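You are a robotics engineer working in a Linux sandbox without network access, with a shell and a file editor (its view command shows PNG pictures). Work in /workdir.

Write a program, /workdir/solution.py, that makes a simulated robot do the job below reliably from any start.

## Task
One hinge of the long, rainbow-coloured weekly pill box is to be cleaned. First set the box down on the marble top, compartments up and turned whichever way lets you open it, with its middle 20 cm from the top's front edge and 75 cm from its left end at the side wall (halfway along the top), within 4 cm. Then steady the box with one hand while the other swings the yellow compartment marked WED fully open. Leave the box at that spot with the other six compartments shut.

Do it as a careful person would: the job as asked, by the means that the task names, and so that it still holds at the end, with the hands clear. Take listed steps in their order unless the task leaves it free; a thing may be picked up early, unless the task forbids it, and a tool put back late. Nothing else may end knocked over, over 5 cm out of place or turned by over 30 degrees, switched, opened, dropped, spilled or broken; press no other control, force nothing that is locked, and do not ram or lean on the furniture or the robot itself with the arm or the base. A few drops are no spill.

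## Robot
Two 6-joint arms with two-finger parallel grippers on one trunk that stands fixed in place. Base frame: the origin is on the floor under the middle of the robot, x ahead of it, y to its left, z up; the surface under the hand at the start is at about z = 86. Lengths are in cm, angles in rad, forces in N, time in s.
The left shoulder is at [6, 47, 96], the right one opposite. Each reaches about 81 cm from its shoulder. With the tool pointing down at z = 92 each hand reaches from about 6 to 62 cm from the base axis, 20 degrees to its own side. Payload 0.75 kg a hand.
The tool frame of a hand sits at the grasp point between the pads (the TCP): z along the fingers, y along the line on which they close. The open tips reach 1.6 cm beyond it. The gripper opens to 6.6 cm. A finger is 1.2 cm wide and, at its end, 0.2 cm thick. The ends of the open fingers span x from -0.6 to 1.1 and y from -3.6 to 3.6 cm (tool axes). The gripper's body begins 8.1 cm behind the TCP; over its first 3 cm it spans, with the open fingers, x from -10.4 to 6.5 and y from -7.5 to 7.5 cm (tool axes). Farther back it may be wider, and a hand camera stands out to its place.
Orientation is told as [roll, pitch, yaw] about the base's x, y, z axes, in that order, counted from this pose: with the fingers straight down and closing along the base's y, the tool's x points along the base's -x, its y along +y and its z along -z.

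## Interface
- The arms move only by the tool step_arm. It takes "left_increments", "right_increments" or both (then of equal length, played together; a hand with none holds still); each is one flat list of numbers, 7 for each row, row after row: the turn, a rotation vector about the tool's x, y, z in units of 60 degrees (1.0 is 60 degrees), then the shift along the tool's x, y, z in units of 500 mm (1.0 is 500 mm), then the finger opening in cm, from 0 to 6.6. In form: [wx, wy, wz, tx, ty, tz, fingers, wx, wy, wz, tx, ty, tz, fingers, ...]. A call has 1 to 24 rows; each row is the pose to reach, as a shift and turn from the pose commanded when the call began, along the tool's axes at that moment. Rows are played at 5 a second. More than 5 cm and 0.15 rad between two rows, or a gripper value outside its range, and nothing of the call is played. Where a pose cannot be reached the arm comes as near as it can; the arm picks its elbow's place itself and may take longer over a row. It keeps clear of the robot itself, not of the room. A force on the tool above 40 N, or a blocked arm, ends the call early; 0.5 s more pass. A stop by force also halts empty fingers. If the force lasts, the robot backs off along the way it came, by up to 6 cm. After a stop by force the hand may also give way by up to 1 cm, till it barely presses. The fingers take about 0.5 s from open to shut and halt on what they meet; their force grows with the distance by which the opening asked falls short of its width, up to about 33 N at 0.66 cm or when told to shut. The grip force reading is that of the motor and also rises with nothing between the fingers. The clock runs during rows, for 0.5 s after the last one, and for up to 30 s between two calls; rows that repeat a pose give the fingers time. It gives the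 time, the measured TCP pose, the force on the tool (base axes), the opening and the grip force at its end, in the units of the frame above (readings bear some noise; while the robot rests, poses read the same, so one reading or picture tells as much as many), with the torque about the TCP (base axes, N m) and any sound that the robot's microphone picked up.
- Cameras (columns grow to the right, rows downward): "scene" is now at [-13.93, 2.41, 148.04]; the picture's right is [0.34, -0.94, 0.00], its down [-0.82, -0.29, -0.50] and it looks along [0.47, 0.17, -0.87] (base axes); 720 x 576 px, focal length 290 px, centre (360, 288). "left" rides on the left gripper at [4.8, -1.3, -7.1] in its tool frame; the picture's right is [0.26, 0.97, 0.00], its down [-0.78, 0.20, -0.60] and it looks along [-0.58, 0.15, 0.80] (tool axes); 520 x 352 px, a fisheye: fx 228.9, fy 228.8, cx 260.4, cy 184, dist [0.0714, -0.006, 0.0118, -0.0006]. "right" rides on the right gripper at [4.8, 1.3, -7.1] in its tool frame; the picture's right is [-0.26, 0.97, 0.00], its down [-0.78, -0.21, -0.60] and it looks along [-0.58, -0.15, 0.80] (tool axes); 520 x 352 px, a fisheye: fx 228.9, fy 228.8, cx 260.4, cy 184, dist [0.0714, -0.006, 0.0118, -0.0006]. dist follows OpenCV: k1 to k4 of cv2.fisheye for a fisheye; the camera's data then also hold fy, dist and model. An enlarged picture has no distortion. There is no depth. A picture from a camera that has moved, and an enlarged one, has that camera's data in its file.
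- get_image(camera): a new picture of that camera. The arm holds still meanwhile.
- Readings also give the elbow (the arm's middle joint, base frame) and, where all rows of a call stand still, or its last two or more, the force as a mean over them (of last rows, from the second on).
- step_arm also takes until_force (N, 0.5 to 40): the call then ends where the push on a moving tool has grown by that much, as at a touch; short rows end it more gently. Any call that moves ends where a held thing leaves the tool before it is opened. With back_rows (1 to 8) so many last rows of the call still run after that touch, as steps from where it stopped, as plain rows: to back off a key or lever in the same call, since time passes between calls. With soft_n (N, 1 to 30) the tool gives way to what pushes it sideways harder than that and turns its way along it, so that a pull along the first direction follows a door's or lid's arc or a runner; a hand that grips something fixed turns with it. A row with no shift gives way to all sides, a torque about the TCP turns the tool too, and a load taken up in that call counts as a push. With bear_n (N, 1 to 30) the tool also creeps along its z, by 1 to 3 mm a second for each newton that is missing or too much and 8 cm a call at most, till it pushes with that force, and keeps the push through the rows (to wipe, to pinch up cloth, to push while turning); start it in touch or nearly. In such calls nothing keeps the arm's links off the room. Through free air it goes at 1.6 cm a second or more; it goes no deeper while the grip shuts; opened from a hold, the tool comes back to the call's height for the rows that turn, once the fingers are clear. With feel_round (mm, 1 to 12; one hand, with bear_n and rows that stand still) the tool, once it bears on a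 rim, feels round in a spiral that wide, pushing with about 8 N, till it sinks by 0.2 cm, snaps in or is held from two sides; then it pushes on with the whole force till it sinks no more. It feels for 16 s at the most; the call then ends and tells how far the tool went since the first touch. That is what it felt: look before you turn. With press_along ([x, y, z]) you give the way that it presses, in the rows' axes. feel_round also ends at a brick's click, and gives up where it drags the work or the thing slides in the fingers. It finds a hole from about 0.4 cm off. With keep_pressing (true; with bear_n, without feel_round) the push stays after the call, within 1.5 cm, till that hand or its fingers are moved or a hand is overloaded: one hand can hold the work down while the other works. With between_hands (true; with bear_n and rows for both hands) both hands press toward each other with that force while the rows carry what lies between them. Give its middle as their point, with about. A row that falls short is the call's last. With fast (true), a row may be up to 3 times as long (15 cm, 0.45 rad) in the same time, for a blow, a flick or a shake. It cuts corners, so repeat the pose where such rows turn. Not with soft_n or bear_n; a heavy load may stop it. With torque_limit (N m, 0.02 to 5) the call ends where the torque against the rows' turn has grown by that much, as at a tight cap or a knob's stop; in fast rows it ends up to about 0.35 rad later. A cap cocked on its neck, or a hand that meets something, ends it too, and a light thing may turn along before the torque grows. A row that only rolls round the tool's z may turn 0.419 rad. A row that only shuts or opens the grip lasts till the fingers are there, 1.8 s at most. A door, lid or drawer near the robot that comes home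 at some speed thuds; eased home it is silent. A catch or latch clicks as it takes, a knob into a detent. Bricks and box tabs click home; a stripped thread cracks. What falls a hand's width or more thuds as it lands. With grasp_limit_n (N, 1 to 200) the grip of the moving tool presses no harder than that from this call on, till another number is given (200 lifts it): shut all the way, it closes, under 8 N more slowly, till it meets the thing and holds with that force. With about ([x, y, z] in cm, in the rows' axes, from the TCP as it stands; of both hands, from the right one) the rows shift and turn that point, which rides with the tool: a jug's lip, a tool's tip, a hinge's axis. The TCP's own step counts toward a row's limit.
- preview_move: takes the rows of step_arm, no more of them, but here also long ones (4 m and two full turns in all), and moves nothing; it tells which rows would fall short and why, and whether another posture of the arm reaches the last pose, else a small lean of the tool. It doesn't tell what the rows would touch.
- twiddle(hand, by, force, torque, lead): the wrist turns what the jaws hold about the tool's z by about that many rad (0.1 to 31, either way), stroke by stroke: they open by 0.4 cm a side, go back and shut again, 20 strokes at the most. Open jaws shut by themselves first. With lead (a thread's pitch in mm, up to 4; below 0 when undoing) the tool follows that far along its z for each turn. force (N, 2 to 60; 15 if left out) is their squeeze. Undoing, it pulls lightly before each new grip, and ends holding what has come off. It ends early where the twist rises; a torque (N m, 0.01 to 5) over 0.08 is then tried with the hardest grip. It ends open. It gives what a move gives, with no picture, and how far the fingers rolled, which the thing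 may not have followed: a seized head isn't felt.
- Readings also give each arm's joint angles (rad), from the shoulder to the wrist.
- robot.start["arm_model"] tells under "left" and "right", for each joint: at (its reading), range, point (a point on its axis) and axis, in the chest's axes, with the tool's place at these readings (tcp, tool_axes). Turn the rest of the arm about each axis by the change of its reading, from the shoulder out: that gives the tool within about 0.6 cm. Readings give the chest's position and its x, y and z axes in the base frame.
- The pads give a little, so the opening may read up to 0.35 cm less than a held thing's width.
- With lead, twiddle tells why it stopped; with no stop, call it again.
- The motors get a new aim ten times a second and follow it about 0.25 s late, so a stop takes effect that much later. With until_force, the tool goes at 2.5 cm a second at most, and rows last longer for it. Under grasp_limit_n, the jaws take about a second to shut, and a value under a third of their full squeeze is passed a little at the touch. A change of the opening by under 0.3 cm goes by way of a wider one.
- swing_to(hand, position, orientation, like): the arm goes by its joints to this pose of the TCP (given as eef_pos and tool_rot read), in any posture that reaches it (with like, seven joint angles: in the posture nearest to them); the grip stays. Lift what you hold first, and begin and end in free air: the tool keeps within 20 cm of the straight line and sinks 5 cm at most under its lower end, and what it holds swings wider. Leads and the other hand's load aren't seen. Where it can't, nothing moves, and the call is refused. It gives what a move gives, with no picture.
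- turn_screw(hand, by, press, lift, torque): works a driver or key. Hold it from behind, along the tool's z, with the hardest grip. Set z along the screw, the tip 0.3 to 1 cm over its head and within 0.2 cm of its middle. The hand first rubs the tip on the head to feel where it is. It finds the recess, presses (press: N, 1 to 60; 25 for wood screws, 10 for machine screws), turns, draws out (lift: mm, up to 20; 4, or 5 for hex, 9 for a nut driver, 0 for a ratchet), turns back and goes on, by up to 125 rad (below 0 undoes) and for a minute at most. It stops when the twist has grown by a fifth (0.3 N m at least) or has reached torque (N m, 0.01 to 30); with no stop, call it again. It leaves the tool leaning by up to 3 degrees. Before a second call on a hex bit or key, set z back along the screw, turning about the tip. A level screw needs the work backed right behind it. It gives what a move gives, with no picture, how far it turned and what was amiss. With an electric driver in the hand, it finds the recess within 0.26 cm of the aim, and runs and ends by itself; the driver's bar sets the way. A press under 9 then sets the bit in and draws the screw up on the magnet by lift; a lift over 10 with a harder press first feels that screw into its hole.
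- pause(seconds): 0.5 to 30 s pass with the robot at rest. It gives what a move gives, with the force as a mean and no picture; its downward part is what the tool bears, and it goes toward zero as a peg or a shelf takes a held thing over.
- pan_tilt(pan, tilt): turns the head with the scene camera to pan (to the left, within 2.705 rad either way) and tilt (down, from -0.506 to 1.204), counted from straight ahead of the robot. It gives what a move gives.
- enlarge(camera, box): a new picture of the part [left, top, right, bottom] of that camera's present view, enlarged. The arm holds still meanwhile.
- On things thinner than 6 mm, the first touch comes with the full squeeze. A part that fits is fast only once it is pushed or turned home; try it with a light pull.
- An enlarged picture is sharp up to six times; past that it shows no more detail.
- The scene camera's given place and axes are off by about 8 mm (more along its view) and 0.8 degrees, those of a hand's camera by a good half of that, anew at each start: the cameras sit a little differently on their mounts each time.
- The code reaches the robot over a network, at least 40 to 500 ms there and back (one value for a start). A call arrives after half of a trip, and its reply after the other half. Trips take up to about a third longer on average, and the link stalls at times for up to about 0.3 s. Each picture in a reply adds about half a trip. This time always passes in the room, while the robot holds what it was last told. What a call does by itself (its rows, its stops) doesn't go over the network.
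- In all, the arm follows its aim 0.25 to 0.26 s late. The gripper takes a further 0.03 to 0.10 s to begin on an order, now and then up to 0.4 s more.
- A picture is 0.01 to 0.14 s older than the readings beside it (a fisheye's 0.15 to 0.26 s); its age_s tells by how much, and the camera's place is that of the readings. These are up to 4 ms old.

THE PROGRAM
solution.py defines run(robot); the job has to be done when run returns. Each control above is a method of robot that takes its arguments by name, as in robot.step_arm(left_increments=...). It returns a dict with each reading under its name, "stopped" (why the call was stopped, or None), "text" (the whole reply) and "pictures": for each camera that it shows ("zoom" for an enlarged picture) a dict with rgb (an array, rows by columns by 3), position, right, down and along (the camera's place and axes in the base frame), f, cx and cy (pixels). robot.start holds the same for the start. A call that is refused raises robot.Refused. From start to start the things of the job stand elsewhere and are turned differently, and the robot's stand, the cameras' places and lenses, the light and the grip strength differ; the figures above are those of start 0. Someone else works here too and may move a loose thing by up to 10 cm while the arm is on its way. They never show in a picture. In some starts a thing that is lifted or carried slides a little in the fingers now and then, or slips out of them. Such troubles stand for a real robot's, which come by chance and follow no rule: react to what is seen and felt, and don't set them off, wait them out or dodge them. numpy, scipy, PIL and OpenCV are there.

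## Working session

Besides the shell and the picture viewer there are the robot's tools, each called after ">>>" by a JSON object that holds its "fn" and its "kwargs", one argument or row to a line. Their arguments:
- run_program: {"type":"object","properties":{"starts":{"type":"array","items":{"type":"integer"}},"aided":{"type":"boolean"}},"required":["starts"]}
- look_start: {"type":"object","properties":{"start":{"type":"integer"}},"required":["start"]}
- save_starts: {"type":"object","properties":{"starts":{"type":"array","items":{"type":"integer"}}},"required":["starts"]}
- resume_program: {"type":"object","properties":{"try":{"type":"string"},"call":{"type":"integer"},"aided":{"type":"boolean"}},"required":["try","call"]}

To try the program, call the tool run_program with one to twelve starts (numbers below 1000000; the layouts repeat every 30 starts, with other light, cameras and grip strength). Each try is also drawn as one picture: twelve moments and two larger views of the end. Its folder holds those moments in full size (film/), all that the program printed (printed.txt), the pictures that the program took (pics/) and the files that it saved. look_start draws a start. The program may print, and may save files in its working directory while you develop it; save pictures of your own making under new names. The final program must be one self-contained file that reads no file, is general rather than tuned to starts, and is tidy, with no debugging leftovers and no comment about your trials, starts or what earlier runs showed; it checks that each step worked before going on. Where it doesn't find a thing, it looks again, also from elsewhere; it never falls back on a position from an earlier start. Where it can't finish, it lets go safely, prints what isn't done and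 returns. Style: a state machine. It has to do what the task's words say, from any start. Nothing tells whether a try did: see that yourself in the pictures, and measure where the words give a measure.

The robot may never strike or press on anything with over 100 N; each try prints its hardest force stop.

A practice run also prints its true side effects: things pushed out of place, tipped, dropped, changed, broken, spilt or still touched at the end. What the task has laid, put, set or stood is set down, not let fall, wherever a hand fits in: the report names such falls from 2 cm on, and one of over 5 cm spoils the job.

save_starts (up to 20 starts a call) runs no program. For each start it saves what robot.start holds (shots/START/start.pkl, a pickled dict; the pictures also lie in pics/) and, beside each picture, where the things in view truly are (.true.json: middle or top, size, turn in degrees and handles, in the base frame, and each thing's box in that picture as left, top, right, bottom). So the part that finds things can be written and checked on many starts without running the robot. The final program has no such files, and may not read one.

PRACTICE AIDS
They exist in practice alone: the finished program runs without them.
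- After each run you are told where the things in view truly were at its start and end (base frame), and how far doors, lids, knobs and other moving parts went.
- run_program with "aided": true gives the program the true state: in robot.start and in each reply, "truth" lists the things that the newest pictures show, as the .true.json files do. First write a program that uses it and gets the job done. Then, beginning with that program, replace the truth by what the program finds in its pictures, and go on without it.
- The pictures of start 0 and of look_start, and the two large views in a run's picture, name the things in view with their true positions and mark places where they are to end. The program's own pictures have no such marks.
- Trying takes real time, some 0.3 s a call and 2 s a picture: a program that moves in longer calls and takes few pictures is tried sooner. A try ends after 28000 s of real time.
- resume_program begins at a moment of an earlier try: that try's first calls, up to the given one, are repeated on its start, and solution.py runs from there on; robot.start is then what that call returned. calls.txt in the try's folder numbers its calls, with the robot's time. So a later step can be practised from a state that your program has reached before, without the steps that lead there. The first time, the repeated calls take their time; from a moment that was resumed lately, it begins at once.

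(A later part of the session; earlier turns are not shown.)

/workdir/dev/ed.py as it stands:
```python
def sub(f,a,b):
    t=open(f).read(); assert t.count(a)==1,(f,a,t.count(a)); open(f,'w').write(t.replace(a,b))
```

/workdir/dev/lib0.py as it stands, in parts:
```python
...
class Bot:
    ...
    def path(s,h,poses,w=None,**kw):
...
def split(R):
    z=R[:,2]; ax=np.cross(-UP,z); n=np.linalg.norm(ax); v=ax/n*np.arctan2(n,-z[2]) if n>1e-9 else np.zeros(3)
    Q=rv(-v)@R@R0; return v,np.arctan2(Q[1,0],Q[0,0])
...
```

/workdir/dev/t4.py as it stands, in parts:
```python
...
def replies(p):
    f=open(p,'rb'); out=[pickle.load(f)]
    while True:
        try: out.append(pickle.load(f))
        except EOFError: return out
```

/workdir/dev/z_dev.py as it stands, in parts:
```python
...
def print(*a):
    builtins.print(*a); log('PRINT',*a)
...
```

>>> {"fn": "run_program", "kwargs": {
  "starts": [2563,2133,2347]
}}

```text
start 2563: the program ran to its end; ended at 441 s after 233 calls; force stops 2, the hardest at 40 N; side effects: none; picture: runs/023_start2563/film.png
truly, at the start (base frame, cm): pill box middle [40.4, 2.3, 87.1], turned -12.0 degrees; marble top top [58.5, -10.0, 86.0], turned -90.0 degrees; flip middle [37.8, 2.8, 88.4], turned to -0.0 degrees (shut 0.0, open 125.0); flip middle [32.8, 3.9, 88.4], turned to -0.0 degrees (shut 0.0, open 125.0); flip middle [35.3, 3.3, 88.4], turned to -0.0 degrees (shut 0.0, open 125.0); flip middle [40.4, 2.2, 88.4], turned to -0.0 degrees (shut 0.0, open 125.0); flip middle [42.9, 1.7, 88.4], turned to -0.0 degrees (shut 0.0, open 125.0); flip middle [45.5, 1.1, 88.4], turned to -0.0 degrees (shut 0.0, open 125.0); flip middle [48.0, 0.5, 88.4], turned to -0.0 degrees (shut 0.0, open 125.0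); squeegee middle [62.0, 10.0, 87.2], turned -90.0 degrees; sponge middle [57.0, -32.0, 87.6]; top left drawer middle [47.6, 42.5, 69.3], slid to -0.0 (shut 0.0, open 42.0); microfibre cloth middle [66.1, 45.9, 86.3]; plastic cup middle [59.0, -45.0, 91.0], turned -90.0 degrees
truly, at the end (base frame, cm): pill box middle [38.0, -4.3, 87.1], turned 58.0 degrees; marble top top [58.5, -10.0, 86.0], turned -90.0 degrees; flip middle [36.7, -6.6, 88.4], turned to -0.0 degrees (shut 0.0, open 125.0); flip middle [33.9, -11.0, 88.4], turned to -0.0 degrees (shut 0.0, open 125.0); flip middle [35.3, -8.8, 88.4], turned to -0.0 degrees (shut 0.0, open 125.0); flip middle [38.1, -4.3, 88.4], turned to -0.0 degrees (shut 0.0, open 125.0); flip middle [39.4, -2.1, 88.4], turned to -0.0 degrees (shut 0.0, open 125.0); flip middle [42.2, 2.3, 88.4], turned to -0.0 degrees (shut 0.0, open 125.0); sponge middle [57.0, -32.0, 87.6]; flip middle [40.8, 0.1, 88.4], turned to -0.0 degrees (shut 0.0, open 125.0); plastic cup middle [59.0, -45.0, 91.0], turned -90.0 degrees; top left drawer middle [47.6, 42.5, 69.3], slid to -0.0 (shut 0.0, open 42.0)
truly, parts that move: flip turns from 0 (shut) to 125 (open) degrees: -0 at the start, -0 to -0 on the way, -0 at the end; flip turns from 0 (shut) to 125 (open) degrees: -0 at the start, -0 to -0 on the way, -0 at the end; flip turns from 0 (shut) to 125 (open) degrees: -0 at the start, -0 to -0 on the way, -0 at the end; flip turns from 0 (shut) to 125 (open) degrees: -0 at the start, -0 to -0 on the way, -0 at the end; flip turns from 0 (shut) to 125 (open) degrees: -0 at the start, -0 to -0 on the way, -0 at the end; flip turns from 0 (shut) to 125 (open) degrees: -0 at the start, -0 to -0 on the way, -0 at the end; flip turns from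 0 (shut) to 125 (open) degrees: -0 at the start, -0 to -0 on the way, -0 at the end; top left drawer slides from 0 (shut) to 420 (open) mm: -0 at the start, -0 to -0 on the way, -0 at the end
Could not carry the box: the right arm was stopped: stopped in row 10 (right hand): the force on the tool passed its limit at 40 N (the readings are from after the stop); the commanded pose is now the measured one
Could not let go and clear the hands: the right arm was stopped: stopped in row 5 (right hand): the force on the tool passed its limit at 40 N (the readings are from after the stop); the commanded pose is now the measured one
Could not pick the box up: the fingers did not line up with the box
Could not pick the box up: the fingers did not line up with the box
Could not pick the box up: the fingers did not line up with the box
Could not pick the box up: the fingers did not line up with the box
Could not pick the box up: the fingers did not line up with the box
Could not pick the box up: the fingers did not line up with the box
Could not pick the box up: the fingers did not line up with the box
Could not pick the box up: the fingers did not line up with the box
Could not pick the box up: the fingers did not line up with the box
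Could not pick the box up: the fingers did not line up with the box
Could not pick the box up: the fingers did not line up with the box
Could not pick the box up: the fingers did not line up with the box
Could not pick the box up: the fingers did not line up with the box
Could not pick the box up: the fingers did not line up with the box
Not done: the box is not set down on its spot (7.2 cm off); WED is not fully open.

start 2133: the program ran to its end; ended at 145 s after 73 calls; force stops 1, the hardest at 40 N; side effects: none; picture: runs/023_start2133/film.png
truly, at the start (base frame, cm): pill box middle [38.5, 7.8, 87.1], turned -171.0 degrees; marble top top [58.5, -5.0, 86.0], turned -90.0 degrees; flip middle [41.0, 8.3, 88.4], turned to -0.0 degrees (shut 0.0, open 125.0); flip middle [38.5, 7.9, 88.4], turned to -0.0 degrees (shut 0.0, open 125.0); flip middle [35.9, 7.5, 88.4], turned to -0.0 degrees (shut 0.0, open 125.0); flip middle [43.6, 8.8, 88.4], turned to -0.0 degrees (shut 0.0, open 125.0); flip middle [33.4, 7.0, 88.4], turned to -0.0 degrees (shut 0.0, open 125.0); flip middle [30.8, 6.6, 88.4], turned to -0.0 degrees (shut 0.0, open 125.0); flip middle [46.2, 9.2, 88.4], turned to -0.0 degrees (shut 0.0, open 125.0); squeegee middle [62.0, 15.0, 87.2], turned -90.0 degrees; sponge middle [57.0, -27.0, 87.6]; plastic cup middle [59.0, -40.0, 91.0], turned -90.0 degrees; toothbrush middle [74.5, -6.0, 86.8], turned -87.0 degrees; bud vase middle [73.0, -25.0, 93.5], turned -90.0 degrees; top left drawer middle [47.6, 47.5, 69.3], slid to -0.0 (shut 0.0, open 42.0)
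truly, at the end (base frame, cm): pill box middle [41.9, -4.5, 87.1], turned -166.0 degrees; marble top top [58.5, -5.0, 86.0], turned -90.0 degrees; flip middle [45.2, -7.1, 90.1], turned to 125.0 degrees (shut 0.0, open 125.0); flip middle [34.3, -6.3, 88.4], turned to -0.0 degrees (shut 0.0, open 125.0); flip middle [36.8, -5.6, 88.4], turned to -0.0 degrees (shut 0.0, open 125.0); flip middle [39.3, -5.0, 88.4], turned to -0.0 degrees (shut 0.0, open 125.0); flip middle [41.9, -4.4, 88.4], turned to -0.0 degrees (shut 0.0, open 125.0); sponge middle [57.0, -27.0, 87.6]; flip middle [46.9, -3.1, 88.4], turned to -0.0 degrees (shut 0.0, open 125.0); flip middle [49.4, -2.4, 88.4], turned to -0.0 degrees (shut 0.0, open 125.0); plastic cup middle [59.0, -40.0, 91.0], turned -90.0 degrees; squeegee middle [62.0, 15.0, 87.2], turned -90.0 degrees
truly, parts that move: flip turns from 0 (shut) to 125 (open) degrees: -0 at the start, -0 to -0 on the way, -0 at the end; flip turns from 0 (shut) to 125 (open) degrees: -0 at the start, -0 to -0 on the way, -0 at the end; flip turns from 0 (shut) to 125 (open) degrees: -0 at the start, -0 to -0 on the way, -0 at the end; flip turns from 0 (shut) to 125 (open) degrees: -0 at the start, -0 to -0 on the way, -0 at the end; flip turns from 0 (shut) to 125 (open) degrees: -0 at the start, -0 to -0 on the way, -0 at the end; flip turns from 0 (shut) to 125 (open) degrees: -0 at the start, -0 to -0 on the way, -0 at the end; flip turns from 0 (shut) to 125 (open) degrees: -0 at the start, -0 to -0 on the way, -0 at the end; top left drawer slides from 0 (shut) to 420 (open) mm: -0 at the start, -0 to -0 on the way, -0 at the end
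Could not let go and clear the hands: the right arm was stopped: stopped in row 1 (right hand): the force on the tool passed its limit at 40 N (the readings are from after the stop); the commanded pose is now the measured one
The box lies on its spot with WED fully open and the other lids shut.

start 2347: the program ran to its end; ended at 211 s after 111 calls; force stops 0; side effects: none; picture: runs/023_start2347/film.png
truly, at the start (base frame, cm): pill box middle [37.5, 8.6, 87.1], turned -50.0 degrees; marble top top [58.5, -10.0, 86.0], turned -90.0 degrees; flip middle [35.8, 10.5, 88.4], turned to -0.0 degrees (shut 0.0, open 125.0); flip middle [32.4, 14.5, 88.4], turned to -0.0 degrees (shut 0.0, open 125.0); flip middle [40.7, 4.5, 88.4], turned to -0.0 degrees (shut 0.0, open 125.0); flip middle [42.4, 2.5, 88.4], turned to -0.0 degrees (shut 0.0, open 125.0); flip middle [39.1, 6.5, 88.4], turned to -0.0 degrees (shut 0.0, open 125.0); flip middle [34.1, 12.5, 88.4], turned to -0.0 degrees (shut 0.0, open 125.0); flip middle [37.4, 8.5, 88.4], turned to -0.0 degrees (shut 0.0, open 125.0); sponge middle [57.0, -32.0, 87.6]
truly, at the end (base frame, cm): pill box middle [42.5, -10.0, 87.1], turned -159.0 degrees; marble top top [58.5, -10.0, 86.0], turned -90.0 degrees; flip middle [46.1, -12.3, 90.1], turned to 124.5 degrees (shut 0.0, open 125.0); flip middle [35.1, -12.6, 88.4], turned to -0.0 degrees (shut 0.0, open 125.0); flip middle [37.6, -11.7, 88.4], turned to -0.0 degrees (shut 0.0, open 125.0); flip middle [40.0, -10.8, 88.4], turned to -0.0 degrees (shut 0.0, open 125.0); flip middle [42.4, -9.9, 88.4], turned to -0.0 degrees (shut 0.0, open 125.0); flip middle [47.3, -8.1, 88.4], turned to -0.0 degrees (shut 0.0, open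 125.0); flip middle [49.7, -7.2, 88.4], turned to -0.0 degrees (shut 0.0, open 125.0); sponge middle [57.0, -32.0, 87.6]; plastic cup middle [59.0, -45.0, 91.0], turned -90.0 degrees; top left drawer middle [47.6, 42.5, 69.3], slid to -0.0 (shut 0.0, open 42.0)
truly, parts that move: flip turns from 0 (shut) to 125 (open) degrees: -0 at the start, -0 to -0 on the way, -0 at the end; flip turns from 0 (shut) to 125 (open) degrees: -0 at the start, -0 to -0 on the way, -0 at the end; flip turns from 0 (shut) to 125 (open) degrees: -0 at the start, -0 to -0 on the way, -0 at the end; flip turns from 0 (shut) to 125 (open) degrees: -0 at the start, -0 to -0 on the way, -0 at the end; flip turns from 0 (shut) to 125 (open) degrees: -0 at the start, -0 to -0 on the way, -0 at the end; flip turns from 0 (shut) to 125 (open) degrees: -0 at the start, -0 to -0 on the way, -0 at the end; flip turns from 0 (shut) to 125 (open) degrees: -0 at the start, -0 to -0 on the way, -0 at the end; top left drawer slides from 0 (shut) to 420 (open) mm: -0 at the start, -0 to -0 on the way, -0 at the end
Could not carry the box: the right arm was stopped: stopped in row 24 (right hand): the held thing left the tool; the commanded pose is now the measured one
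The box lies on its spot with WED fully open and the other lids shut.
```

```bash
cd /workdir; cp dev/final_v2.py solution.py; grep -v "angle lid\|edge" runs/023_start2563/log.txt | cut -c1-230 | sed -n 10,125p
```

```text
  [10] spot p=[ 41.86 -11.04  86.  ] yaw=-163.0 ease=[5.54 1.22]
STATE INSPECT
  [13] fit [40.01  1.44 86.3 ] [ -0.   -0.  -13.1] share 0.96 013456  
  [13] inspect miss=12.59 angles=[0.5 0.5 0.5 0.5 0.5 0.5 0.5] slack=-11.14 tilt=70.0
STATE PICK
  [13] plan arm=left cost=0.46 grasp=[ 0.   -0.15  2.36] z=[ 0.26  0.   -0.97] to=[34.86 -0.04 86.  ] yaw=-60.0
  [14] play left t=27.1 p [38.76  1.87 94.34] F 24 w 6.6 0.0 slack 5.7 b 1.27 dj -0.00  
  [14] follow err=[ 0.09  0.21 -0.02] leads=[[3, 11, 4, -1, 9, 9], [-2, -27, -12, -8, -8, -1]]
  [15] fit [40.01  2.03 85.9 ] [-2.7  1.  -8.9] share 0.96 0123456  
  [16] play left t=29.9 p [39.28  2.13 91.51] F 6 w 6.6 0.0 slack 6.7 b 1.17 dj 0.00  
  [16] follow err=[ 0.03 -0.14 -0.06] leads=[[4, 8, 7, -1, 9, 9], [-2, -27, -12, -8, -7, 1]]
  [17] fit [40.15  2.2  85.95] [-2.7  1.  -8.6] share 0.94 0123456  
  [18] play left t=32.9 p [40.24  2.14 88.33] F 6 w 6.6 0.1 slack 7.0 b 1.10 dj -0.00  
  [18] follow err=[ 0.05 -0.01  0.01] leads=[[2, 9, 6, -1, 9, 9], [-2, -27, -12, -8, -3, 1]]
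  [19] play left t=35.3 p [40.26  2.23 88.09] F 7 w 4.35 13.1 slack 7.0 b 1.10 dj 0.00  
  [20] fit [40.26  2.2  86.01] [-2.8  1.  -8.7] share 0.83 0123456  
  [20] held p=[-0.13 -0.08 -0.25] turn=[ 0.11 -0.04  0.08] clear=0.05
  [21] play left t=40.4 p [40.26  2.21 90.24] F 9 w 4.32 12.9 slack 6.2 b 1.18 dj 0.00  
  [21] follow err=[ 0.02 -0.03 -0.35] leads=[[2, 9, 6, -1, -2, 4], [-2, -38, -1, -8, -3, 1]]
  [22] fit [40.26  2.2  88.18] [-2.5  1.5 -9. ] share 0.88 0123456  
  [22] held p=[-0.13 -0.08 -0.26] turn=[ 0.35 -0.04  0.01] clear=2.22
STATE CARRY
  [23] play left t=45.2 p [34.88  0.7  90.5 ] F 22 w 4.32 12.2 slack 8.8 b 1.06 dj -0.00  
  [23] follow err=[ 0.13 -0.03 -0.03] leads=[[2, 9, 9, -1, -2, 5], [-3, -41, -1, -11, -3, 1]]
  [24] fit [34.87  0.76 88.44] [ -2.6   1.4 -60. ] share 0.93 0123456  
  [24] held p=[-0.12 -0.07 -0.27] turn=[ 0.56 -0.14 -0.02] clear=2.49
STATE SET_DOWN
  [25] play left t=48.8 p [34.76  0.63 88.05] F 15 w 4.31 12.2 slack 9.5 b 0.98 dj -0.00  
  [25] follow err=[-0.12 -0.13  0.33] leads=[[2, 9, 9, -1, -2, 5], [-3, -41, -1, -11, -3, 1]]
STATE RETREAT
  [26] play left t=50.2 p [34.96  0.77 87.87] F 8 w 6.58 0.0 slack 9.5 b 0.98 dj -0.00  
  [27] play left t=52.7 p [34.01  1.81 93.76] F 8 w 6.6 0.1 slack 9.2 b 1.11 dj -0.00  
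  [27] follow err=[-0.4  -0.29  0.06] leads=[[2, 9, 9, -1, -2, 5], [-3, -40, 0, -11, -3, 1]]
  [28] play left t=56.8 p [ 26.85  26.93 106.07] F 13 w 6.6 0.0 slack 11.1 b 1.54 dj -0.00  
  [28] follow err=[-0.15 -0.07  0.07] leads=[[7, 9, 6, -1, 2, 5], [-3, -30, 0, -11, -3, 1]]
STATE INSPECT
  [31] fit [34.48 -0.11 86.19] [ -0.1  -0.3 -64.2] share 1.00 013456  
  [31] inspect miss=13.13 angles=[0.5 0.5 0.5 0.5 0.5 0.5 0.5] slack=4.03 tilt=70.0
STATE PICK
  [31] plan arm=right cost=0.46 grasp=[ 0.   -0.15  2.18] z=[-0.26  0.   -0.97] to=[ 41.86 -11.04  86.  ] yaw=-163.0
  [32] play right t=64.2 p [35.01 -1.6  94.3 ] F 24 w 6.59 0.1 slack 6.3 b 1.32 dj 0.00  
  [32] follow err=[-0.17  0.01  0.12] leads=[[2, 11, 8, 5, 5, 4], [-1, -32, -8, -8, -5, -1]]
  [33] fit [34.77  0.61 86.09] [ -1.2   0.7 -64.9] share 1.00 0123456  
  [34] play right t=67.4 p [35.2  -0.22 91.67] F 21 w 6.59 0.0 slack 5.8 b 1.30 dj -0.00  
  [34] follow err=[0.05 0.05 0.11] leads=[[3, 9, 8, 3, 5, 4], [-1, -32, -4, -8, -8, -1]]
  [35] fit [34.8   0.58 86.14] [ -1.2   0.8 -64.9] share 0.97 0123456  
  [36] play right t=70.9 p [34.77  0.64 88.5 ] F 8 w 6.59 0.1 slack 6.2 b 1.22 dj -0.00  
  [36] follow err=[0.05 0.13 0.18] leads=[[3, 10, 11, 3, 5, 4], [-1, -32, -4, -8, -8, -1]]
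  [37] play right t=73.3 p [34.6   0.65 88.17] F 4 w 4.31 12.7 slack 6.3 b 1.21 dj 0.00  
  [38] fit [34.82  0.5  86.1 ] [ -0.8   0.7 -64.9] share 0.95 0123456  
  [38] held p=[-0.28 -0.06 -0.17] turn=[-0.41 -0.07 -0.22] clear=-0.04
  [39] play right t=76.6 p [34.63  0.48 90.18] F 11 w 4.31 12.9 slack 5.6 b 1.29 dj 0.00  
  [39] follow err=[-0.01 -0.25 -0.51] leads=[[3, 10, 11, 3, 2, 4], [-1, -37, -6, -3, -8, -1]]
  [40] fit [34.8   0.3  88.11] [ -1.5   0.  -64.8] share 0.94 0123456  
  [40] held p=[-0.29 -0.06 -0.16] turn=[-0.26  0.11 -0.16] clear=1.97
STATE CARRY
  [41] play right t=83.6 p [37.18 -3.55 90.29] F 21 w 4.31 12.8 slack 0.8 b 1.88 dj -0.00  
  [42] play right t=86.0 p [38.08 -4.96 90.07] F 31 w 4.31 12.7 slack 0.8 b 1.90 dj 0.00 stopped in row 10 (right hand): the force on the tool passed its limit at 40 N (the readings are from after the stop); the commanded pose is 
PRINT Could not carry the box: the right arm was stopped: stopped in row 10 (right hand): the force on the tool passed its limit at 40 N (the readings are from after the stop); the commanded pose is now the measured one
STATE RETREAT
  [43] play right t=87.3 p [38.06 -4.93 90.15] F 29 w 4.31 12.7 slack 0.8 b 1.90 dj -0.00  {'stops so far': '1, the hardest at 40 N'}
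  [44] play right t=88.8 p [38.06 -4.87 89.4 ] F 25 w 4.31 12.5 slack 1.0 b 1.87 dj -0.00 stopped in row 5 (right hand): the force on the tool passed its limit at 40 N (the readings are from after the stop); the commanded pose is 
PRINT Could not let go and clear the hands: the right arm was stopped: stopped in row 5 (right hand): the force on the tool passed its limit at 40 N (the readings are from after the stop); the commanded pose is now the measured on
STATE RETREAT
  [45] play right t=90.6 p [38.04 -4.92 89.01] F 27 w 6.59 0.0 slack 1.1 b 1.85 dj -0.00  {'stops so far': '2, the hardest at 40 N'}
  [46] play right t=91.5 p [38.42 -4.39 91.99] F 21 w 6.59 0.0 slack 0.1 b 2.03 dj 0.01  {'stops so far': '2, the hardest at 40 N'}
  [47] play right t=95.7 p [ 26.1  -27.89 102.81] F 15 w 6.59 0.1 slack 13.4 b 1.43 dj -0.00  {'stops so far': '2, the hardest at 40 N'}
  [47] follow err=[-0.9  -0.89 -3.19] leads=[[3, 10, -39, -2, 43, 12], [3, 29, -6, -3, -8, -1]]
STATE INSPECT
  [50] fit [37.6  -5.11 86.15] [ 0.1 -0.2 57.4] share 0.95 013456  
  [50] inspect miss=7.21 angles=[-1.  -1.   0.5  0.5 -1.  -1.  -1. ] slack=-21.89 tilt=70.0
STATE PICK
  [50] plan arm=right cost=0.0 grasp=[ 0.   -0.15  2.2 ] z=[ 0.  0. -1.] to=[ 41.86 -11.04  86.  ] yaw=-163.0
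  [51] play right t=102.9 p [36.75 -6.75 91.21] F 24 w 6.59 0.1 slack 7.1 b 1.39 dj -0.00  {'stops so far': '2, the hardest at 40 N'}
  [51] follow err=[-1.1  -1.53 -2.99] leads=[[4, 39, -39, -2, 55, 12], [3, 29, -44, -3, -8, -1]]
  [52] fit [38.11 -4.64 86.06] [ 0.7  0.5 56.4] share 0.97 0123456  
  [53] play right t=106.2 p [37.32 -5.6  88.24] F 24 w 6.59 0.1 slack 6.5 b 1.37 dj -0.00  {'stops so far': '2, the hardest at 40 N'}
  [53] follow err=[-1.   -0.88 -3.31] leads=[[4, 42, -39, 0, 58, 8], [3, 29, -55, -3, -8, -1]]
  [54] fit [38.09 -4.63 86.06] [ 1.   0.5 56.4] share 0.92 0123456  
  [55] play right t=109.5 p [37.41 -5.51 88.15] F 14 w 6.59 0.1 slack 6.3 b 1.37 dj -0.00  {'stops so far': '2, the hardest at 40 N'}
  [55] follow err=[-0.92 -0.78 -3.4 ] leads=[[4, 42, -39, -1, 60, 8], [0, 29, -59, -3, -8, 1]]
  [56] fit [38.1  -4.64 86.04] [ 0.8  0.5 56.3] share 0.93 0123456  
  [57] play right t=112.9 p [37.58 -5.46 89.02] F 6 w 6.59 0.0 slack 6.2 b 1.38 dj -0.00  {'stops so far': '2, the hardest at 40 N'}
  [57] follow err=[-0.74 -0.73 -2.52] leads=[[4, 42, -39, -1, 60, 4], [0, 29, -60, -3, -8, 1]]
  [58] fit [38.12 -4.64 86.03] [ 0.8  0.5 56.4] share 0.96 0123456  
PRINT Could not pick the box up: the fingers did not line up with the box
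STATE RETREAT
  [59] play right t=116.6 p [37.05 -6.39 90.5 ] F 11 w 6.59 0.1 slack 5.8 b 1.47 dj -0.00  {'stops so far': '2, the hardest at 40 N'}
  [59] follow err=[-0.79 -0.98 -4.51] leads=[[4, 42, -39, -1, 60, 4], [0, 17, -60, -3, -8, 1]]
  [60] play right t=120.5 p [ 26.29 -27.91 103.52] F 15 w 6.59 0.1 slack 12.2 b 1.49 dj -0.00  {'stops so far': '2, the hardest at 40 N'}
  [60] follow err=[-0.71 -0.91 -2.48] leads=[[4, 42, -54, -1, 60, 10], [6, 45, -60, -5, -8, 1]]
STATE INSPECT
  [63] fit [37.59 -5.12 86.17] [ 0.  -0.2 57.3] share 0.95 013456  
  [63] inspect miss=7.21 angles=[-1.  -1.   0.5  0.5 -1.  -1.  -1. ] slack=-21.89 tilt=70.0
STATE PICK
  [63] plan arm=right cost=0.0 grasp=[ 0.   -0.15  2.2 ] z=[ 0.  0. -1.] to=[ 41.86 -11.04  86.  ] yaw=-163.0
  [64] play right t=127.8 p [37.19 -6.13 91.33] F 25 w 6.59 0.1 slack 6.4 b 1.41 dj -0.00  {'stops so far': '2, the hardest at 40 N'}
  [64] follow err=[-0.66 -0.91 -2.87] leads=[[4, 51, -54, -1, 60, 10], [6, 45, -60, -5, -8, -5]]
  [65] fit [38.1  -4.64 86.02] [ 0.8  0.4 56.4] share 0.97 0123456  
  [66] play right t=130.9 p [37.5  -5.34 88.24] F 25 w 6.59 0.0 slack 6.1 b 1.38 dj -0.00  {'stops so far': '2, the hardest at 40 N'}
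  [66] follow err=[-0.81 -0.62 -3.28] leads=[[4, 42, -54, 3, 60, 10], [1, 45, -60, -5, -8, -5]]
  [67] fit [38.09 -4.6  86.05] [ 0.8  0.5 56.3] share 0.94 0123456  
  [68] play right t=134.2 p [37.56 -5.39 88.37] F 24 w 6.59 0.1 slack 6.1 b 1.39 dj -0.00  {'stops so far': '2, the hardest at 40 N'}
  [68] follow err=[-0.74 -0.71 -3.18] leads=[[4, 42, -54, 3, 60, 8], [-1, 37, -60, -5, -8, -5]]
  [69] fit [38.1  -4.63 86.06] [ 0.9  0.5 56.4] share 0.94 0123456  
  [70] play right t=137.6 p [37.58 -5.48 88.32] F 20 w 6.59 0.1 slack 6.2 b 1.38 dj -0.00  {'stops so far': '2, the hardest at 40 N'}
  [70] follow err=[-0.74 -0.76 -3.23] leads=[[4, 42, -54, 3, 60, 8], [-1, 32, -60, -5, -8, 1]]
  [71] fit [38.1  -4.62 86.06] [ 0.9  0.5 56.4] share 0.94 0123456  
PRINT Could not pick the box up: the fingers did not line up with the box
STATE RETREAT
  [72] play right t=141.5 p [37.02 -6.34 89.71] F 10 w 6.59 0.1 slack 5.8 b 1.47 dj -0.00  {'stops so far': '2, the hardest at 40 N'}
  [72] follow err=[-0.84 -0.95 -4.64] leads=[[4, 42, -54, 3, 60, 8], [-1, 15, -60, -5, -8, 1]]
  [73] play right t=145.6 p [ 26.45 -27.78 103.97] F 14 w 6.59 0.0 slack 12.2 b 1.49 dj -0.00  {'stops so far': '2, the hardest at 40 N'}
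  [73] follow err=[-0.55 -0.78 -2.03] leads=[[4, 42, -58, 3, 60, 9], [4, 46, -60, -6, -8, 1]]
STATE INSPECT
  [76] fit [37.59 -5.11 86.16] [ 0.1 -0.2 57.3] share 0.95 013456  
```

```bash
cd /workdir; cat > dev/rep.py <<'E'
import pickle,sys,numpy as np
def load(d):
    f=open(f'/workdir/runs/{d}/replies.pkl','rb'); out=[('start',{},pickle.load(f))]
    while True:
        try: out.append(pickle.load(f))
        except EOFError: return out
if __name__=='__main__':
    R=load(sys.argv[1])
    for i in map(int,sys.argv[2:]):
        n,k,r=R[i]; print('=====',i,n,{a:(len(b)//7 if isinstance(b,list) and len(b)>6 else b) for a,b in k.items()}); print(r['text'][:1500]); print('stopped=',r['stopped'])
E
python dev/rep.py 023_start2563 41 42 44 46 47; grep -v "angle lid\|edge" runs/023_start2133/log.txt | cut -c1-200 | grep -n -B14 -A12 "PRINT Could"
```

```text
===== 41 step_arm {'right_increments': 24}
time: 83.6
left_eef_pos: [26.73, 27.18, 106.13]
left_tool_rot: [-0.005, -0.009, -0.001]
left_force: [2.6, -3.3, -0.7]
left_ft_torque: [-0.05, 0.01, -0.04]
left_gripper_width: 6.6
left_finger_force: 0.1
left_joint angles: [0.764, -0.244, 0.0, 1.829, -0.002, 1.548, 0.761]
left_elbow: [4.86, 47.86, 126.7]
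right_eef_pos: [37.18, -3.55, 90.29]
right_tool_rot: [0.005, 0.274, 0.461]
right_force: [-12.8, -16.4, -2.6]
right_ft_torque: [0.07, 0.04, -0.03]
right_gripper_width: 4.31
right_finger_force: 12.8
right_joint angles: [0.904, 0.991, 0.0, 0.511, 0.127, 1.885, 0.468]
right_elbow: [23.32, -24.78, 107.49]
right joints allow a turn about the tool's z of: [2.443, -3.491]
chest position: [0.0, -0.01, 96.01]
chest axes: [[1.0, 0.0, 0.0], [0.0, 1.0, 0.0], [0.0, 0.0, 1.0]]
head pan, tilt: [0.002, 0.852]
stopped= None
===== 42 step_arm {'right_increments': 24}
time: 86.0
left_eef_pos: [26.73, 27.19, 106.14]
left_tool_rot: [-0.005, -0.009, -0.001]
left_force: [-0.1, -0.2, -0.8]
left_ft_torque: [-0.1, -0.14, -0.02]
left_gripper_width: 6.6
left_finger_force: 0.1
left_joint angles: [0.764, -0.244, 0.0, 1.829, -0.002, 1.548, 0.761]
left_elbow: [4.86, 47.86, 126.7]
right_eef_pos: [38.08, -4.96, 90.07]
right_tool_rot: [0.003, 0.274, 0.984]
right_force: [-18.1, -24.0, -5.9]
right_ft_torque: [0.24, -0.31, 0.02]
right_gripper_width: 4.31
right_finger_force: 12.7
right_joint angles: [0.923, 0.99, 0.0, 0.522, -0.012, 1.904, -0.063]
right_elbow: [23.25, -24.14, 107.55]
right joints allow a turn about the tool's z of: [2.967, -2.967]
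chest position: [0.0, -0.01, 96.01]
chest axes: [[1.0, 0.0, 0.0], [0.0, 1.0, 0.0], [0.0, 0.0, 1.0]]
head pan, tilt: [0.002, 0.852]
stops so far: 1, the hardest at 40 N
stopped in row 10 (right hand): the force on the tool passed its limit at 40 N (the readings are from after the stop); the commanded pose is now the measured one
stopped= stopped in row 10 (right hand): the force on the tool passed its limit at 40 N (the readings are from after the stop); the commanded pose is now the measured one
===== 44 step_arm {'right_increments': 7}
time: 88.8
left_eef_pos: [26.72, 27.2, 106.14]
left_tool_rot: [-0.005, -0.009, -0.001]
left_force: [0.0, -0.9, -0.2]
left_ft_torque: [-0.08, -0.11, 0.0]
left_gripper_width: 6.6
left_finger_force: 0.0
left_joint angles: [0.764, -0.244, 0.0, 1.831, -0.002, 1.548, 0.761]
left_elbow: [4.86, 47.86, 126.7]
right_eef_pos: [38.06, -4.87, 89.4]
right_tool_rot: [0.007, 0.267, 0.981]
right_force: [-14.4, -19.2, -5.4]
right_ft_torque: [0.27, -0.07, -0.02]
right_gripper_width: 4.31
right_finger_force: 12.5
right_joint angles: [0.923, 0.979, 0.0, 0.56, -0.009, 1.869, -0.058]
right_elbow: [23.07, -24.58, 108.1]
right joints allow a turn about the tool's z of: [2.967, -2.967]
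chest position: [0.0, -0.01, 96.01]
chest axes: [[1.0, 0.0, 0.0], [0.0, 1.0, 0.0], [0.0, 0.0, 1.0]]
head pan, tilt: [0.002, 0.852]
stops so far: 2, the hardest at 40 N
stopped in row 5 (right hand): the force on the tool passed its limit at 40 N (the readings are from after the stop); the commanded pose is now the measured one
stopped= stopped in row 5 (right hand): the force on the tool passed its limit at 40 N (the readings are from after the stop); the commanded pose is now the measured one
===== 46 step_arm {'right_increments': 2}
time: 91.5
left_eef_pos: [26.72, 27.21, 106.13]
left_tool_rot: [-0.005, -0.007, -0.001]
left_force: [-0.2, -0.4, 0.6]
left_ft_torque: [-0.09, -0.1, 0.01]
left_gripper_width: 6.6
left_finger_force: 0.1
left_joint angles: [0.764, -0.244, 0.0, 1.831, -0.002, 1.548, 0.761]
left_elbow: [4.86, 47.86, 126.7]
right_eef_pos: [38.42, -4.39, 91.99]
right_tool_rot: [0.007, 0.252, 0.979]
right_force: [-12.4, -16.5, -1.5]
right_ft_torque: [0.18, -0.24, -0.03]
right_gripper_width: 6.59
right_finger_force: 0.0
right_joint angles: [0.923, 1.061, 0.0, 0.311, -0.009, 2.021, -0.059]
right_elbow: [23.53, -23.92, 105.54]
right hand out of reach, approached as far as the arm can: row 1 (row 1: the arm is stretched; short by 0.6 cm and 0.0 rad)
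right joints allow a turn about the tool's z of: [2.967, -2.967]
chest position: [0.0, -0.01, 96.01]
chest axes: [[1.0, 0.0, 0.0], [0.0, 1.0, 0.0], [0.0, 0.0, 1.0]]
head pan, tilt: [0.002, 0.852]
stops so far: 2, the hardest at 40 N
stopped= None
===== 47 step_arm {'right_increments': 17}
time: 95.7
left_eef_pos: [26.71, 27.21, 106.13]
left_tool_rot: [-0.005, -0.007, -0.001]
left_force: [-0.1, -0.2, -0.7]
left_ft_torque: [-0.06, -0.07, 0.0]
left_gripper_width: 6.6
left_finger_force: 0.0
left_joint angles: [0.764, -0.244, 0.0, 1.831, -0.002, 1.548, 0.761]
left_elbow: [4.86, 47.86, 126.7]
right_eef_pos: [26.1, -27.89, 102.81]
right_tool_rot: [0.016, -0.007, 0.004]
right_force: [10.0, 10.7, 3.6]
right_ft_torque: [0.2, -0.28, 0.01]
right_gripper_width: 6.59
right_finger_force: 0.1
right_joint angles: [0.756, -0.272, 0.0, 1.969, 0.007, 1.431, 0.75]
right_elbow: [4.54, -48.58, 126.49]
right joints allow a turn about the tool's z of: [2.269, -3.665]
chest position: [0.0, -0.01, 96.01]
chest axes: [[1.0, 0.0, 0.0], [0.0, 1.0, 0.0], [0.0, 0.0, 1.0]]
head pan, tilt: [0.002, 0.852]
stops so far: 2, the hardest at 40 N
stopped= None
28-  [22] play right t=43.8 p [33.22  5.43 88.77] F 9 w 4.33 14.5 slack 4.4 b 1.21 dj -0.00  
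29-  [22] follow err=[ 0.11 -0.19 -0.84] leads=[[0, 12, 8, 4, 0, 8], [-2, -33, -4, 3, -8, -1]]
30-  [23] fit [38.45  5.91 86.46] [  -1.6   -6.2 -174.4] share 0.91 23456  
31-  [23] held p=[ 0.64 -0.11 -0.14] turn=[0.11 0.56 0.5 ] clear=2.37
32-STATE CARRY
33-  [24] play right t=48.2 p [36.39 -7.32 88.77] F 19 w 4.33 14.2 slack 14.6 b 0.86 dj -0.00  
34-  [24] follow err=[-0.03  0.08 -0.08] leads=[[0, 12, 9, 1, 0, 8], [-2, -35, -4, 3, -7, -3]]
35-  [25] fit [41.54 -6.34 86.43] [  -1.9   -6.5 -169.3] share 0.95 23456  
36-  [25] held p=[ 0.65 -0.11 -0.15] turn=[0.3  0.45 0.67] clear=2.37
37-STATE SET_DOWN
38-  [26] play right t=52.0 p [36.51 -7.41 87.23] F 18 w 4.27 14.9 slack 14.2 b 0.79 dj 0.00  
39-  [26] follow err=[ 0.35 -0.02  1.18] leads=[[0, 12, 9, 1, 0, 8], [-2, -35, -4, 3, -7, -3]]
40-STATE RETREAT
41-  [27] play right t=53.1 p [36.66 -7.47 87.22] F 7 w 5.72 0.1 slack 14.2 b 0.79 dj -0.00 stopped in row 1 (right hand): the force on the tool passed its limit at 40 N (the readings are from after the 
42:PRINT Could not let go and clear the hands: the right arm was stopped: stopped in row 1 (right hand): the force on the tool passed its limit at 40 N (the readings are from after the stop); the command
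43-STATE RETREAT
44-  [28] play right t=55.7 p [34.53 -8.21 92.98] F 8 w 6.6 0.0 slack 15.5 b 0.92 dj 0.00  {'stops so far': '1, the hardest at 40 N'}
45-  [28] follow err=[ 0.06 -0.11  0.21] leads=[[4, 12, 9, -5, 3, 8], [-2, -29, -4, 3, -7, 3]]
46-  [29] play right t=61.5 p [ 29.91 -19.78 100.86] F 14 w 6.6 0.1 slack 17.1 b 1.25 dj -0.00  {'stops so far': '1, the hardest at 40 N'}
47-  [30] play right t=65.6 p [ 26.93 -27.31 105.9 ] F 7 w 6.6 0.1 slack 11.2 b 1.54 dj -0.00  {'stops so far': '1, the hardest at 40 N'}
48-  [30] follow err=[-0.07 -0.31 -0.1 ] leads=[[4, 12, 9, -9, 10, 10], [4, -9, -4, 3, -7, 3]]
49-STATE INSPECT
50-  [33] fit [41.72 -5.42 85.68] [  -0.2    0.7 -165.5] share 0.98 013456  
51-  [33] inspect miss=0.74 angles=[0.5 0.5 0.5 0.5 0.5 0.5 0.5] slack=7.6 tilt=70.0
52-STATE STEADY
53-  [34] play right t=73.3 p [31.49 -7.82 94.3 ] F 14 w 6.6 0.1 slack 14.8 b 0.82 dj -0.00  {'stops so far': '1, the hardest at 40 N'}
54-  [34] follow err=[-0.31 -0.08 -0.06] leads=[[2, 17, 9, -9, 10, 0], [4, -9, -9, -3, -6, 3]]
```

```bash
cd /workdir; grep -v "angle lid\|edge\|follow" runs/023_start2347/log.txt | cut -c1-200 | sed -n 8,90p
```

```text
  [10] spot p=[ 42.24 -10.62  86.  ] yaw=-163.0 ease=[5.73 1.22]
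STATE INSPECT
  [13] fit [37.58  8.11 85.96] [  0.   -0.4 -51. ] share 1.00 013456  
  [13] inspect miss=19.32 angles=[0.5 0.5 0.5 0.5 0.5 0.5 0.5] slack=0.74 tilt=70.0
STATE PICK
  [13] plan arm=left cost=0.46 grasp=[ 0.   -0.15  2.36] z=[ 0.26  0.   -0.97] to=[35.24  0.38 86.  ] yaw=-60.0
  [14] play left t=23.9 p [36.48  9.41 94.39] F 16 w 6.6 0.1 slack 13.9 b 1.00 dj -0.00  
  [15] fit [37.43  8.47 86.08] [ -0.1  -0.1 -52.4] share 0.99 0123456  
  [16] play left t=26.8 p [36.68  8.9  91.83] F 8 w 6.6 0.1 slack 14.4 b 0.93 dj -0.00  
  [17] fit [37.47  8.58 86.02] [ -0.   -0.1 -52.1] share 0.97 0123456  
  [18] play left t=30.0 p [37.39  8.54 88.31] F 5 w 6.6 0.0 slack 14.6 b 0.85 dj -0.00  
  [19] play left t=32.4 p [37.48  8.64 88.14] F 9 w 4.3 12.4 slack 14.6 b 0.84 dj -0.00  
  [20] fit [37.52  8.61 86.04] [ -0.3  -0.4 -52.1] share 0.80 0123456  
  [20] held p=[-0.05 -0.09 -0.26] turn=[ 0.65 -0.47  0.28] clear=0.03
  [21] play left t=36.8 p [37.41  8.64 90.46] F 9 w 4.41 14.7 slack 13.9 b 0.92 dj -0.00  
  [22] fit [37.48  8.59 87.53] [ -2.2  -0.7 -51.9] share 0.89 0123456  
  [22] held p=[ 0.13 -0.04  0.54] turn=[ 2.03 -1.24 -0.39] clear=1.51
STATE CARRY
  [23] play left t=40.4 p [35.04  0.88 91.44] F 21 w 4.41 14.7 slack 8.8 b 1.06 dj 0.00  
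  [24] fit [35.1   0.82 88.53] [ -2.1  -0.4 -59.7] share 0.96 0123456  
  [24] held p=[ 0.14 -0.04  0.52] turn=[ 2.13 -1.15 -0.48] clear=2.52
STATE SET_DOWN
  [25] play left t=43.5 p [34.99  0.73 88.91] F 14 w 4.42 15.1 slack 9.5 b 0.99 dj -0.00  
STATE RETREAT
  [26] play left t=45.4 p [34.98  0.74 88.9 ] F 10 w 6.63 0.0 slack 9.5 b 0.99 dj -0.00  
  [27] play left t=47.8 p [34.16  1.91 94.68] F 9 w 6.63 0.1 slack 9.1 b 1.12 dj -0.00  
  [28] play left t=51.8 p [ 27.11  27.05 106.02] F 15 w 6.63 0.0 slack 11.2 b 1.54 dj -0.00  
STATE INSPECT
  [31] fit [34.89  0.14 86.02] [  0.2  -0.3 -58.7] share 0.99 013456  
  [31] inspect miss=13.03 angles=[0.5 0.5 0.5 0.5 0.5 0.5 0.5] slack=3.04 tilt=70.0
STATE PICK
  [31] plan arm=right cost=0.46 grasp=[ 0.   -0.15  2.18] z=[-0.26  0.   -0.97] to=[ 42.24 -10.62  86.  ] yaw=-163.0
  [32] play right t=59.0 p [35.35 -1.28 94.32] F 24 w 6.64 0.1 slack 5.5 b 1.37 dj 0.00  
  [33] fit [34.93  0.21 86.39] [ -2.1   1.2 -60.9] share 0.99 0123456  
  [34] play right t=62.0 p [35.45 -0.31 91.83] F 23 w 6.64 0.0 slack 5.2 b 1.35 dj -0.00  
  [35] fit [35.    0.27 86.43] [ -2.2   1.2 -60.9] share 0.98 0123456  
  [36] play right t=65.4 p [35.02  0.13 88.78] F 7 w 6.64 0.1 slack 5.9 b 1.27 dj 0.00  
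  [37] play right t=67.8 p [34.84  0.11 88.37] F 21 w 4.31 12.5 slack 5.8 b 1.28 dj 0.00  
  [38] fit [34.86  0.13 86.44] [ -3.    1.  -61.2] share 0.94 0123456  
  [38] held p=[ 0.16 -0.08 -0.22] turn=[ 0.28 -0.11 -0.02] clear=0.01
  [39] play right t=70.8 p [34.78 -0.07 90.24] F 9 w 4.3 12.9 slack 5.3 b 1.34 dj -0.00  
  [40] fit [34.75 -0.08 88.3 ] [ -4.    0.8 -61.2] share 0.93 0123456  
  [40] held p=[ 0.15 -0.08 -0.21] turn=[0.44 0.07 0.11] clear=1.88
STATE CARRY
  [41] play right t=77.7 p [37.55 -3.71 90.08] F 10 w 4.31 16.3 slack 0.3 b 1.96 dj -0.01  
  [42] play right t=83.7 p [40.15 -7.27 90.72] F 7 w 1.91 0.0 slack 5.0 b 1.50 dj -0.00 stopped in row 24 (right hand): the held thing left the tool; the commanded pose is now the measured one 
PRINT Could not carry the box: the right arm was stopped: stopped in row 24 (right hand): the held thing left the tool; the commanded pose is now the measured one
STATE RETREAT
  [43] play right t=84.9 p [40.16 -7.27 90.73] F 7 w 0.0 1.7 slack 5.0 b 1.50 dj -0.00  
  [44] play right t=86.5 p [40.17 -7.27 90.74] F 6 w 6.58 0.2 slack 5.0 b 1.50 dj -0.00  
  [45] play right t=88.7 p [39.39 -6.21 96.71] F 29 w 6.58 0.1 slack 2.7 b 1.70 dj -0.00  
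  [46] play right t=94.2 p [ 27.43 -26.06 105.98] F 13 w 6.58 0.0 slack 11.3 b 1.53 dj 0.00  
  [47] play right t=95.2 p [ 26.81 -26.95 106.33] F 13 w 6.58 0.0 slack 11.1 b 1.54 dj -0.00  
STATE INSPECT
  [50] fit [39.32 -7.21 85.95] [ -0.1   0.3 110. ] share 0.94 013456  
  [50] inspect miss=4.54 angles=[-1.  -1.   0.5  0.5 -1.  -1.  -1. ] slack=-14.02 tilt=70.0
STATE PICK
  [50] plan arm=right cost=0.0 grasp=[ 0.   -0.15  2.2 ] z=[ 0.  0. -1.] to=[ 42.24 -10.62  86.  ] yaw=-163.0
  [51] play right t=103.5 p [39.47 -7.25 94.23] F 24 w 6.58 0.0 slack 5.4 b 1.48 dj 0.00  
  [52] fit [39.25 -7.09 86.31] [  1.4  -0.5 107.4] share 0.94 0123456  
  [53] play right t=106.5 p [39.64 -6.98 92.23] F 7 w 6.58 0.0 slack 5.6 b 1.44 dj 0.00  
  [54] fit [39.26 -7.08 86.33] [  1.5  -0.5 107.4] share 0.88 0123456  
  [55] play right t=110.0 p [39.55 -6.98 88.69] F 7 w 6.58 0.1 slack 6.6 b 1.34 dj -0.00  
  [56] play right t=112.4 p [39.49 -6.99 88.47] F 8 w 4.34 13.6 slack 6.6 b 1.34 dj 0.00  
  [57] fit [39.24 -7.08 86.34] [  1.3  -0.4 107.2] share 0.93 0123456  
  [57] held p=[-0.04 -0.08 -0.04] turn=[ 0.01  0.14 -0.26] clear=0.01
  [58] play right t=115.5 p [39.26 -7.28 89.88] F 9 w 4.34 12.9 slack 6.4 b 1.39 dj -0.00  
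  [59] fit [38.99 -7.4  87.77] [  2.1  -0.3 107.3] share 0.94 0123456  
  [59] held p=[-0.04 -0.08 -0.04] turn=[ 0.01 -0.11 -0.33] clear=1.43
STATE CARRY
  [60] play right t=122.1 p [42.18 -9.91 91.19] F 9 w 4.34 12.2 slack 6.1 b 1.42 dj -0.00  
  [61] play right t=123.2 p [ 42.43 -10.1   91.3 ] F 20 w 4.34 13.4 slack 6.1 b 1.42 dj 0.00  
  [62] fit [ 42.44 -10.5   89.13] [   2.3   -0.3 -162.8] share 0.85 0123456  
  [62] held p=[-0.04 -0.07 -0.03] turn=[-0.24 -0.09 -0.24] clear=2.8
STATE SET_DOWN
  [63] play right t=127.4 p [ 42.35 -10.4   88.32] F 12 w 4.28 14.7 slack 7.2 b 1.33 dj 0.00  
  [64] play right t=128.8 p [ 42.37 -10.38  88.33] F 16 w 4.28 14.5 slack 7.2 b 1.32 dj -0.00  
STATE RETREAT
  [65] play right t=130.2 p [ 42.4  -10.34  87.97] F 10 w 6.51 0.1 slack 7.2 b 1.32 dj 0.00  
  [66] play right t=132.6 p [ 42.4  -10.21  93.71] F 9 w 6.55 0.0 slack 5.4 b 1.49 dj 0.00  
  [67] play right t=138.2 p [ 32.23 -21.37 101.82] F 15 w 6.55 0.1 slack 13.0 b 1.45 dj -0.00  
  [68] play right t=141.4 p [ 26.79 -27.24 106.01] F 13 w 6.55 0.1 slack 11.1 b 1.55 dj -0.00  
STATE INSPECT
```

```bash
cd /workdir; grep -v "angle lid\|edge" runs/023_start2133/log.txt | cut -c1-170 | sed -n 10,29p; cat > dev/t20.py <<'E'
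import glob,re,collections,sys
sys.path.insert(0,'/workdir/dev'); from rep import load
C=collections.Counter(); ex={}
for p in sorted(glob.glob('/workdir/runs/*/replies.pkl')):
    d=p.split('/')[-2]
    try: R=load(d)
    except Exception as e: continue
    for i,(n,k,r) in enumerate(R):
        for l in r.get('text','').split('\n'):
            if re.match(r'(time|left_|right_|chest|head|stops so far|(left|right) joints allow)',l): continue
            key=n+': '+re.sub(r'-?\d+\.?\d*','#',l)[:170]; C[key]+=1; ex.setdefault(key,(d,i))
for k,v in C.most_common(): print(v,k,ex[k])
E
python dev/t20.py; cat dev/t4.py; cat dev/ed.py; ls dev
```

```text
  [10] spot p=[42.14 -5.53 86.  ] yaw=-169.0 ease=[8.61 1.22]
STATE INSPECT
  [13] fit [37.9   6.96 86.69] [  -0.1   -0.2 -171.1] share 0.79 013456  
  [13] inspect miss=13.1 angles=[-1.  -1.  -1.  -1.   0.5 -1.   0.5] slack=6.29 tilt=70.0
STATE PICK
  [13] plan arm=right cost=3.94 grasp=[ 5.2  -0.15  2.08] z=[-0.47  0.   -0.88] to=[42.14 -5.53 86.  ] yaw=-169.0
  [14] play right t=26.9 p [28.88 -7.2  99.32] F 14 w 6.62 0.1 slack 12.8 b 1.23 dj 0.00  
  [15] play right t=31.0 p [30.26  5.91 94.29] F 24 w 6.62 0.1 slack 4.7 b 1.27 dj 0.00  
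  [15] follow err=[0.08 0.02 0.21] leads=[[0, 8, 8, 8, 0, 8], [-5, -24, -4, 3, -8, -8]]
  [16] fit [37.77  6.12 84.29] [  -1.7   -6.1 -173.6] share 0.95 0123456  
  [17] play right t=34.9 p [31.49  5.29 90.59] F 19 w 6.62 0.0 slack 5.0 b 1.22 dj 0.00  
  [17] follow err=[ 0.02 -0.11  0.22] leads=[[0, 13, 8, 7, 0, 8], [-4, -24, -4, 3, -7, -7]]
  [18] fit [38.14  6.23 84.65] [  -2.2   -6.1 -173.7] share 0.99 123456  
  [19] play right t=38.5 p [33.29  5.71 87.23] F 13 w 6.62 0.1 slack 4.7 b 1.16 dj 0.00  
  [19] follow err=[ 0.07 -0.05 -0.04] leads=[[0, 12, 8, 7, 0, 8], [-2, -24, -3, 3, -8, -4]]
  [20] play right t=40.7 p [33.31  5.72 87.18] F 17 w 4.33 14.6 slack 4.7 b 1.16 dj 0.00  
  [21] fit [38.58  6.21 84.89] [  -2.3   -5.8 -174.1] share 0.93 23456  
  [21] held p=[ 0.64 -0.11 -0.15] turn=[0.03 0.45 0.43] clear=0.76
  [22] play right t=43.8 p [33.22  5.43 88.77] F 9 w 4.33 14.5 slack 4.4 b 1.21 dj -0.00  
  [22] follow err=[ 0.11 -0.19 -0.84] leads=[[0, 12, 8, 4, 0, 8], [-2, -33, -4, 3, -8, -1]]
1175 enlarge: # times; it has an f, cx and cy of its own ('007_start14', 1)
258 get_image: taken ('007_start14', 4)
6 step_arm: stopped in row # (right hand): the held thing left the tool; the commanded pose is now the measured one ('013_start6', 56)
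3 step_arm: stopped in row # (right hand): the force on the tool passed its limit at # N (the readings are from after the stop); the commanded pose is now the measured one ('023_start2133', 27)
2 step_arm: stopped in row # (left hand): the held thing left the tool; the commanded pose is now the measured one ('013_start6', 21)
1 step_arm: right hand out of reach, approached as far as the arm can: row # (row #: the arm is stretched; short by # cm and # rad) ('023_start2563', 46)
import sys,time
for f in('a_base.py','b_vision.py','c_arm.py','d_job.py','z_dev.py'): exec(open(f).read())
import builtins; print=builtins.print
last={}
def note(kind,**k): last.update(k)
def replies(p):
    f=open(p,'rb'); out=[pickle.load(f)]
    while True:
        try: out.append(pickle.load(f))
        except EOFError: return out
def sub(f,a,b):
    t=open(f).read(); assert t.count(a)==1,(f,a,t.count(a)); open(f,'w').write(t.replace(a,b))
a_base.py
b_vision.py
c_arm.py
c_arm_old.py
d_job.py
e1.py
e2.py
e3.py
e4.py
e5.py
e6.py
e7.py
e8.py
ed.py
ehead.py
final_v1.py
final_v2.py
hue.py
lib0.py
mk.sh
mk_final.sh
mont.py
probe.py
rep.py
summ.py
t1.py
t10.py
t11.py
t12.py
t13.py
t14.py
t15.py
t16.py
t2.py
t20.py
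t3.py
t4.py
t5.py
t6.py
t7.py
t8.py
t9.py
vis0.py
z_dev.py
```

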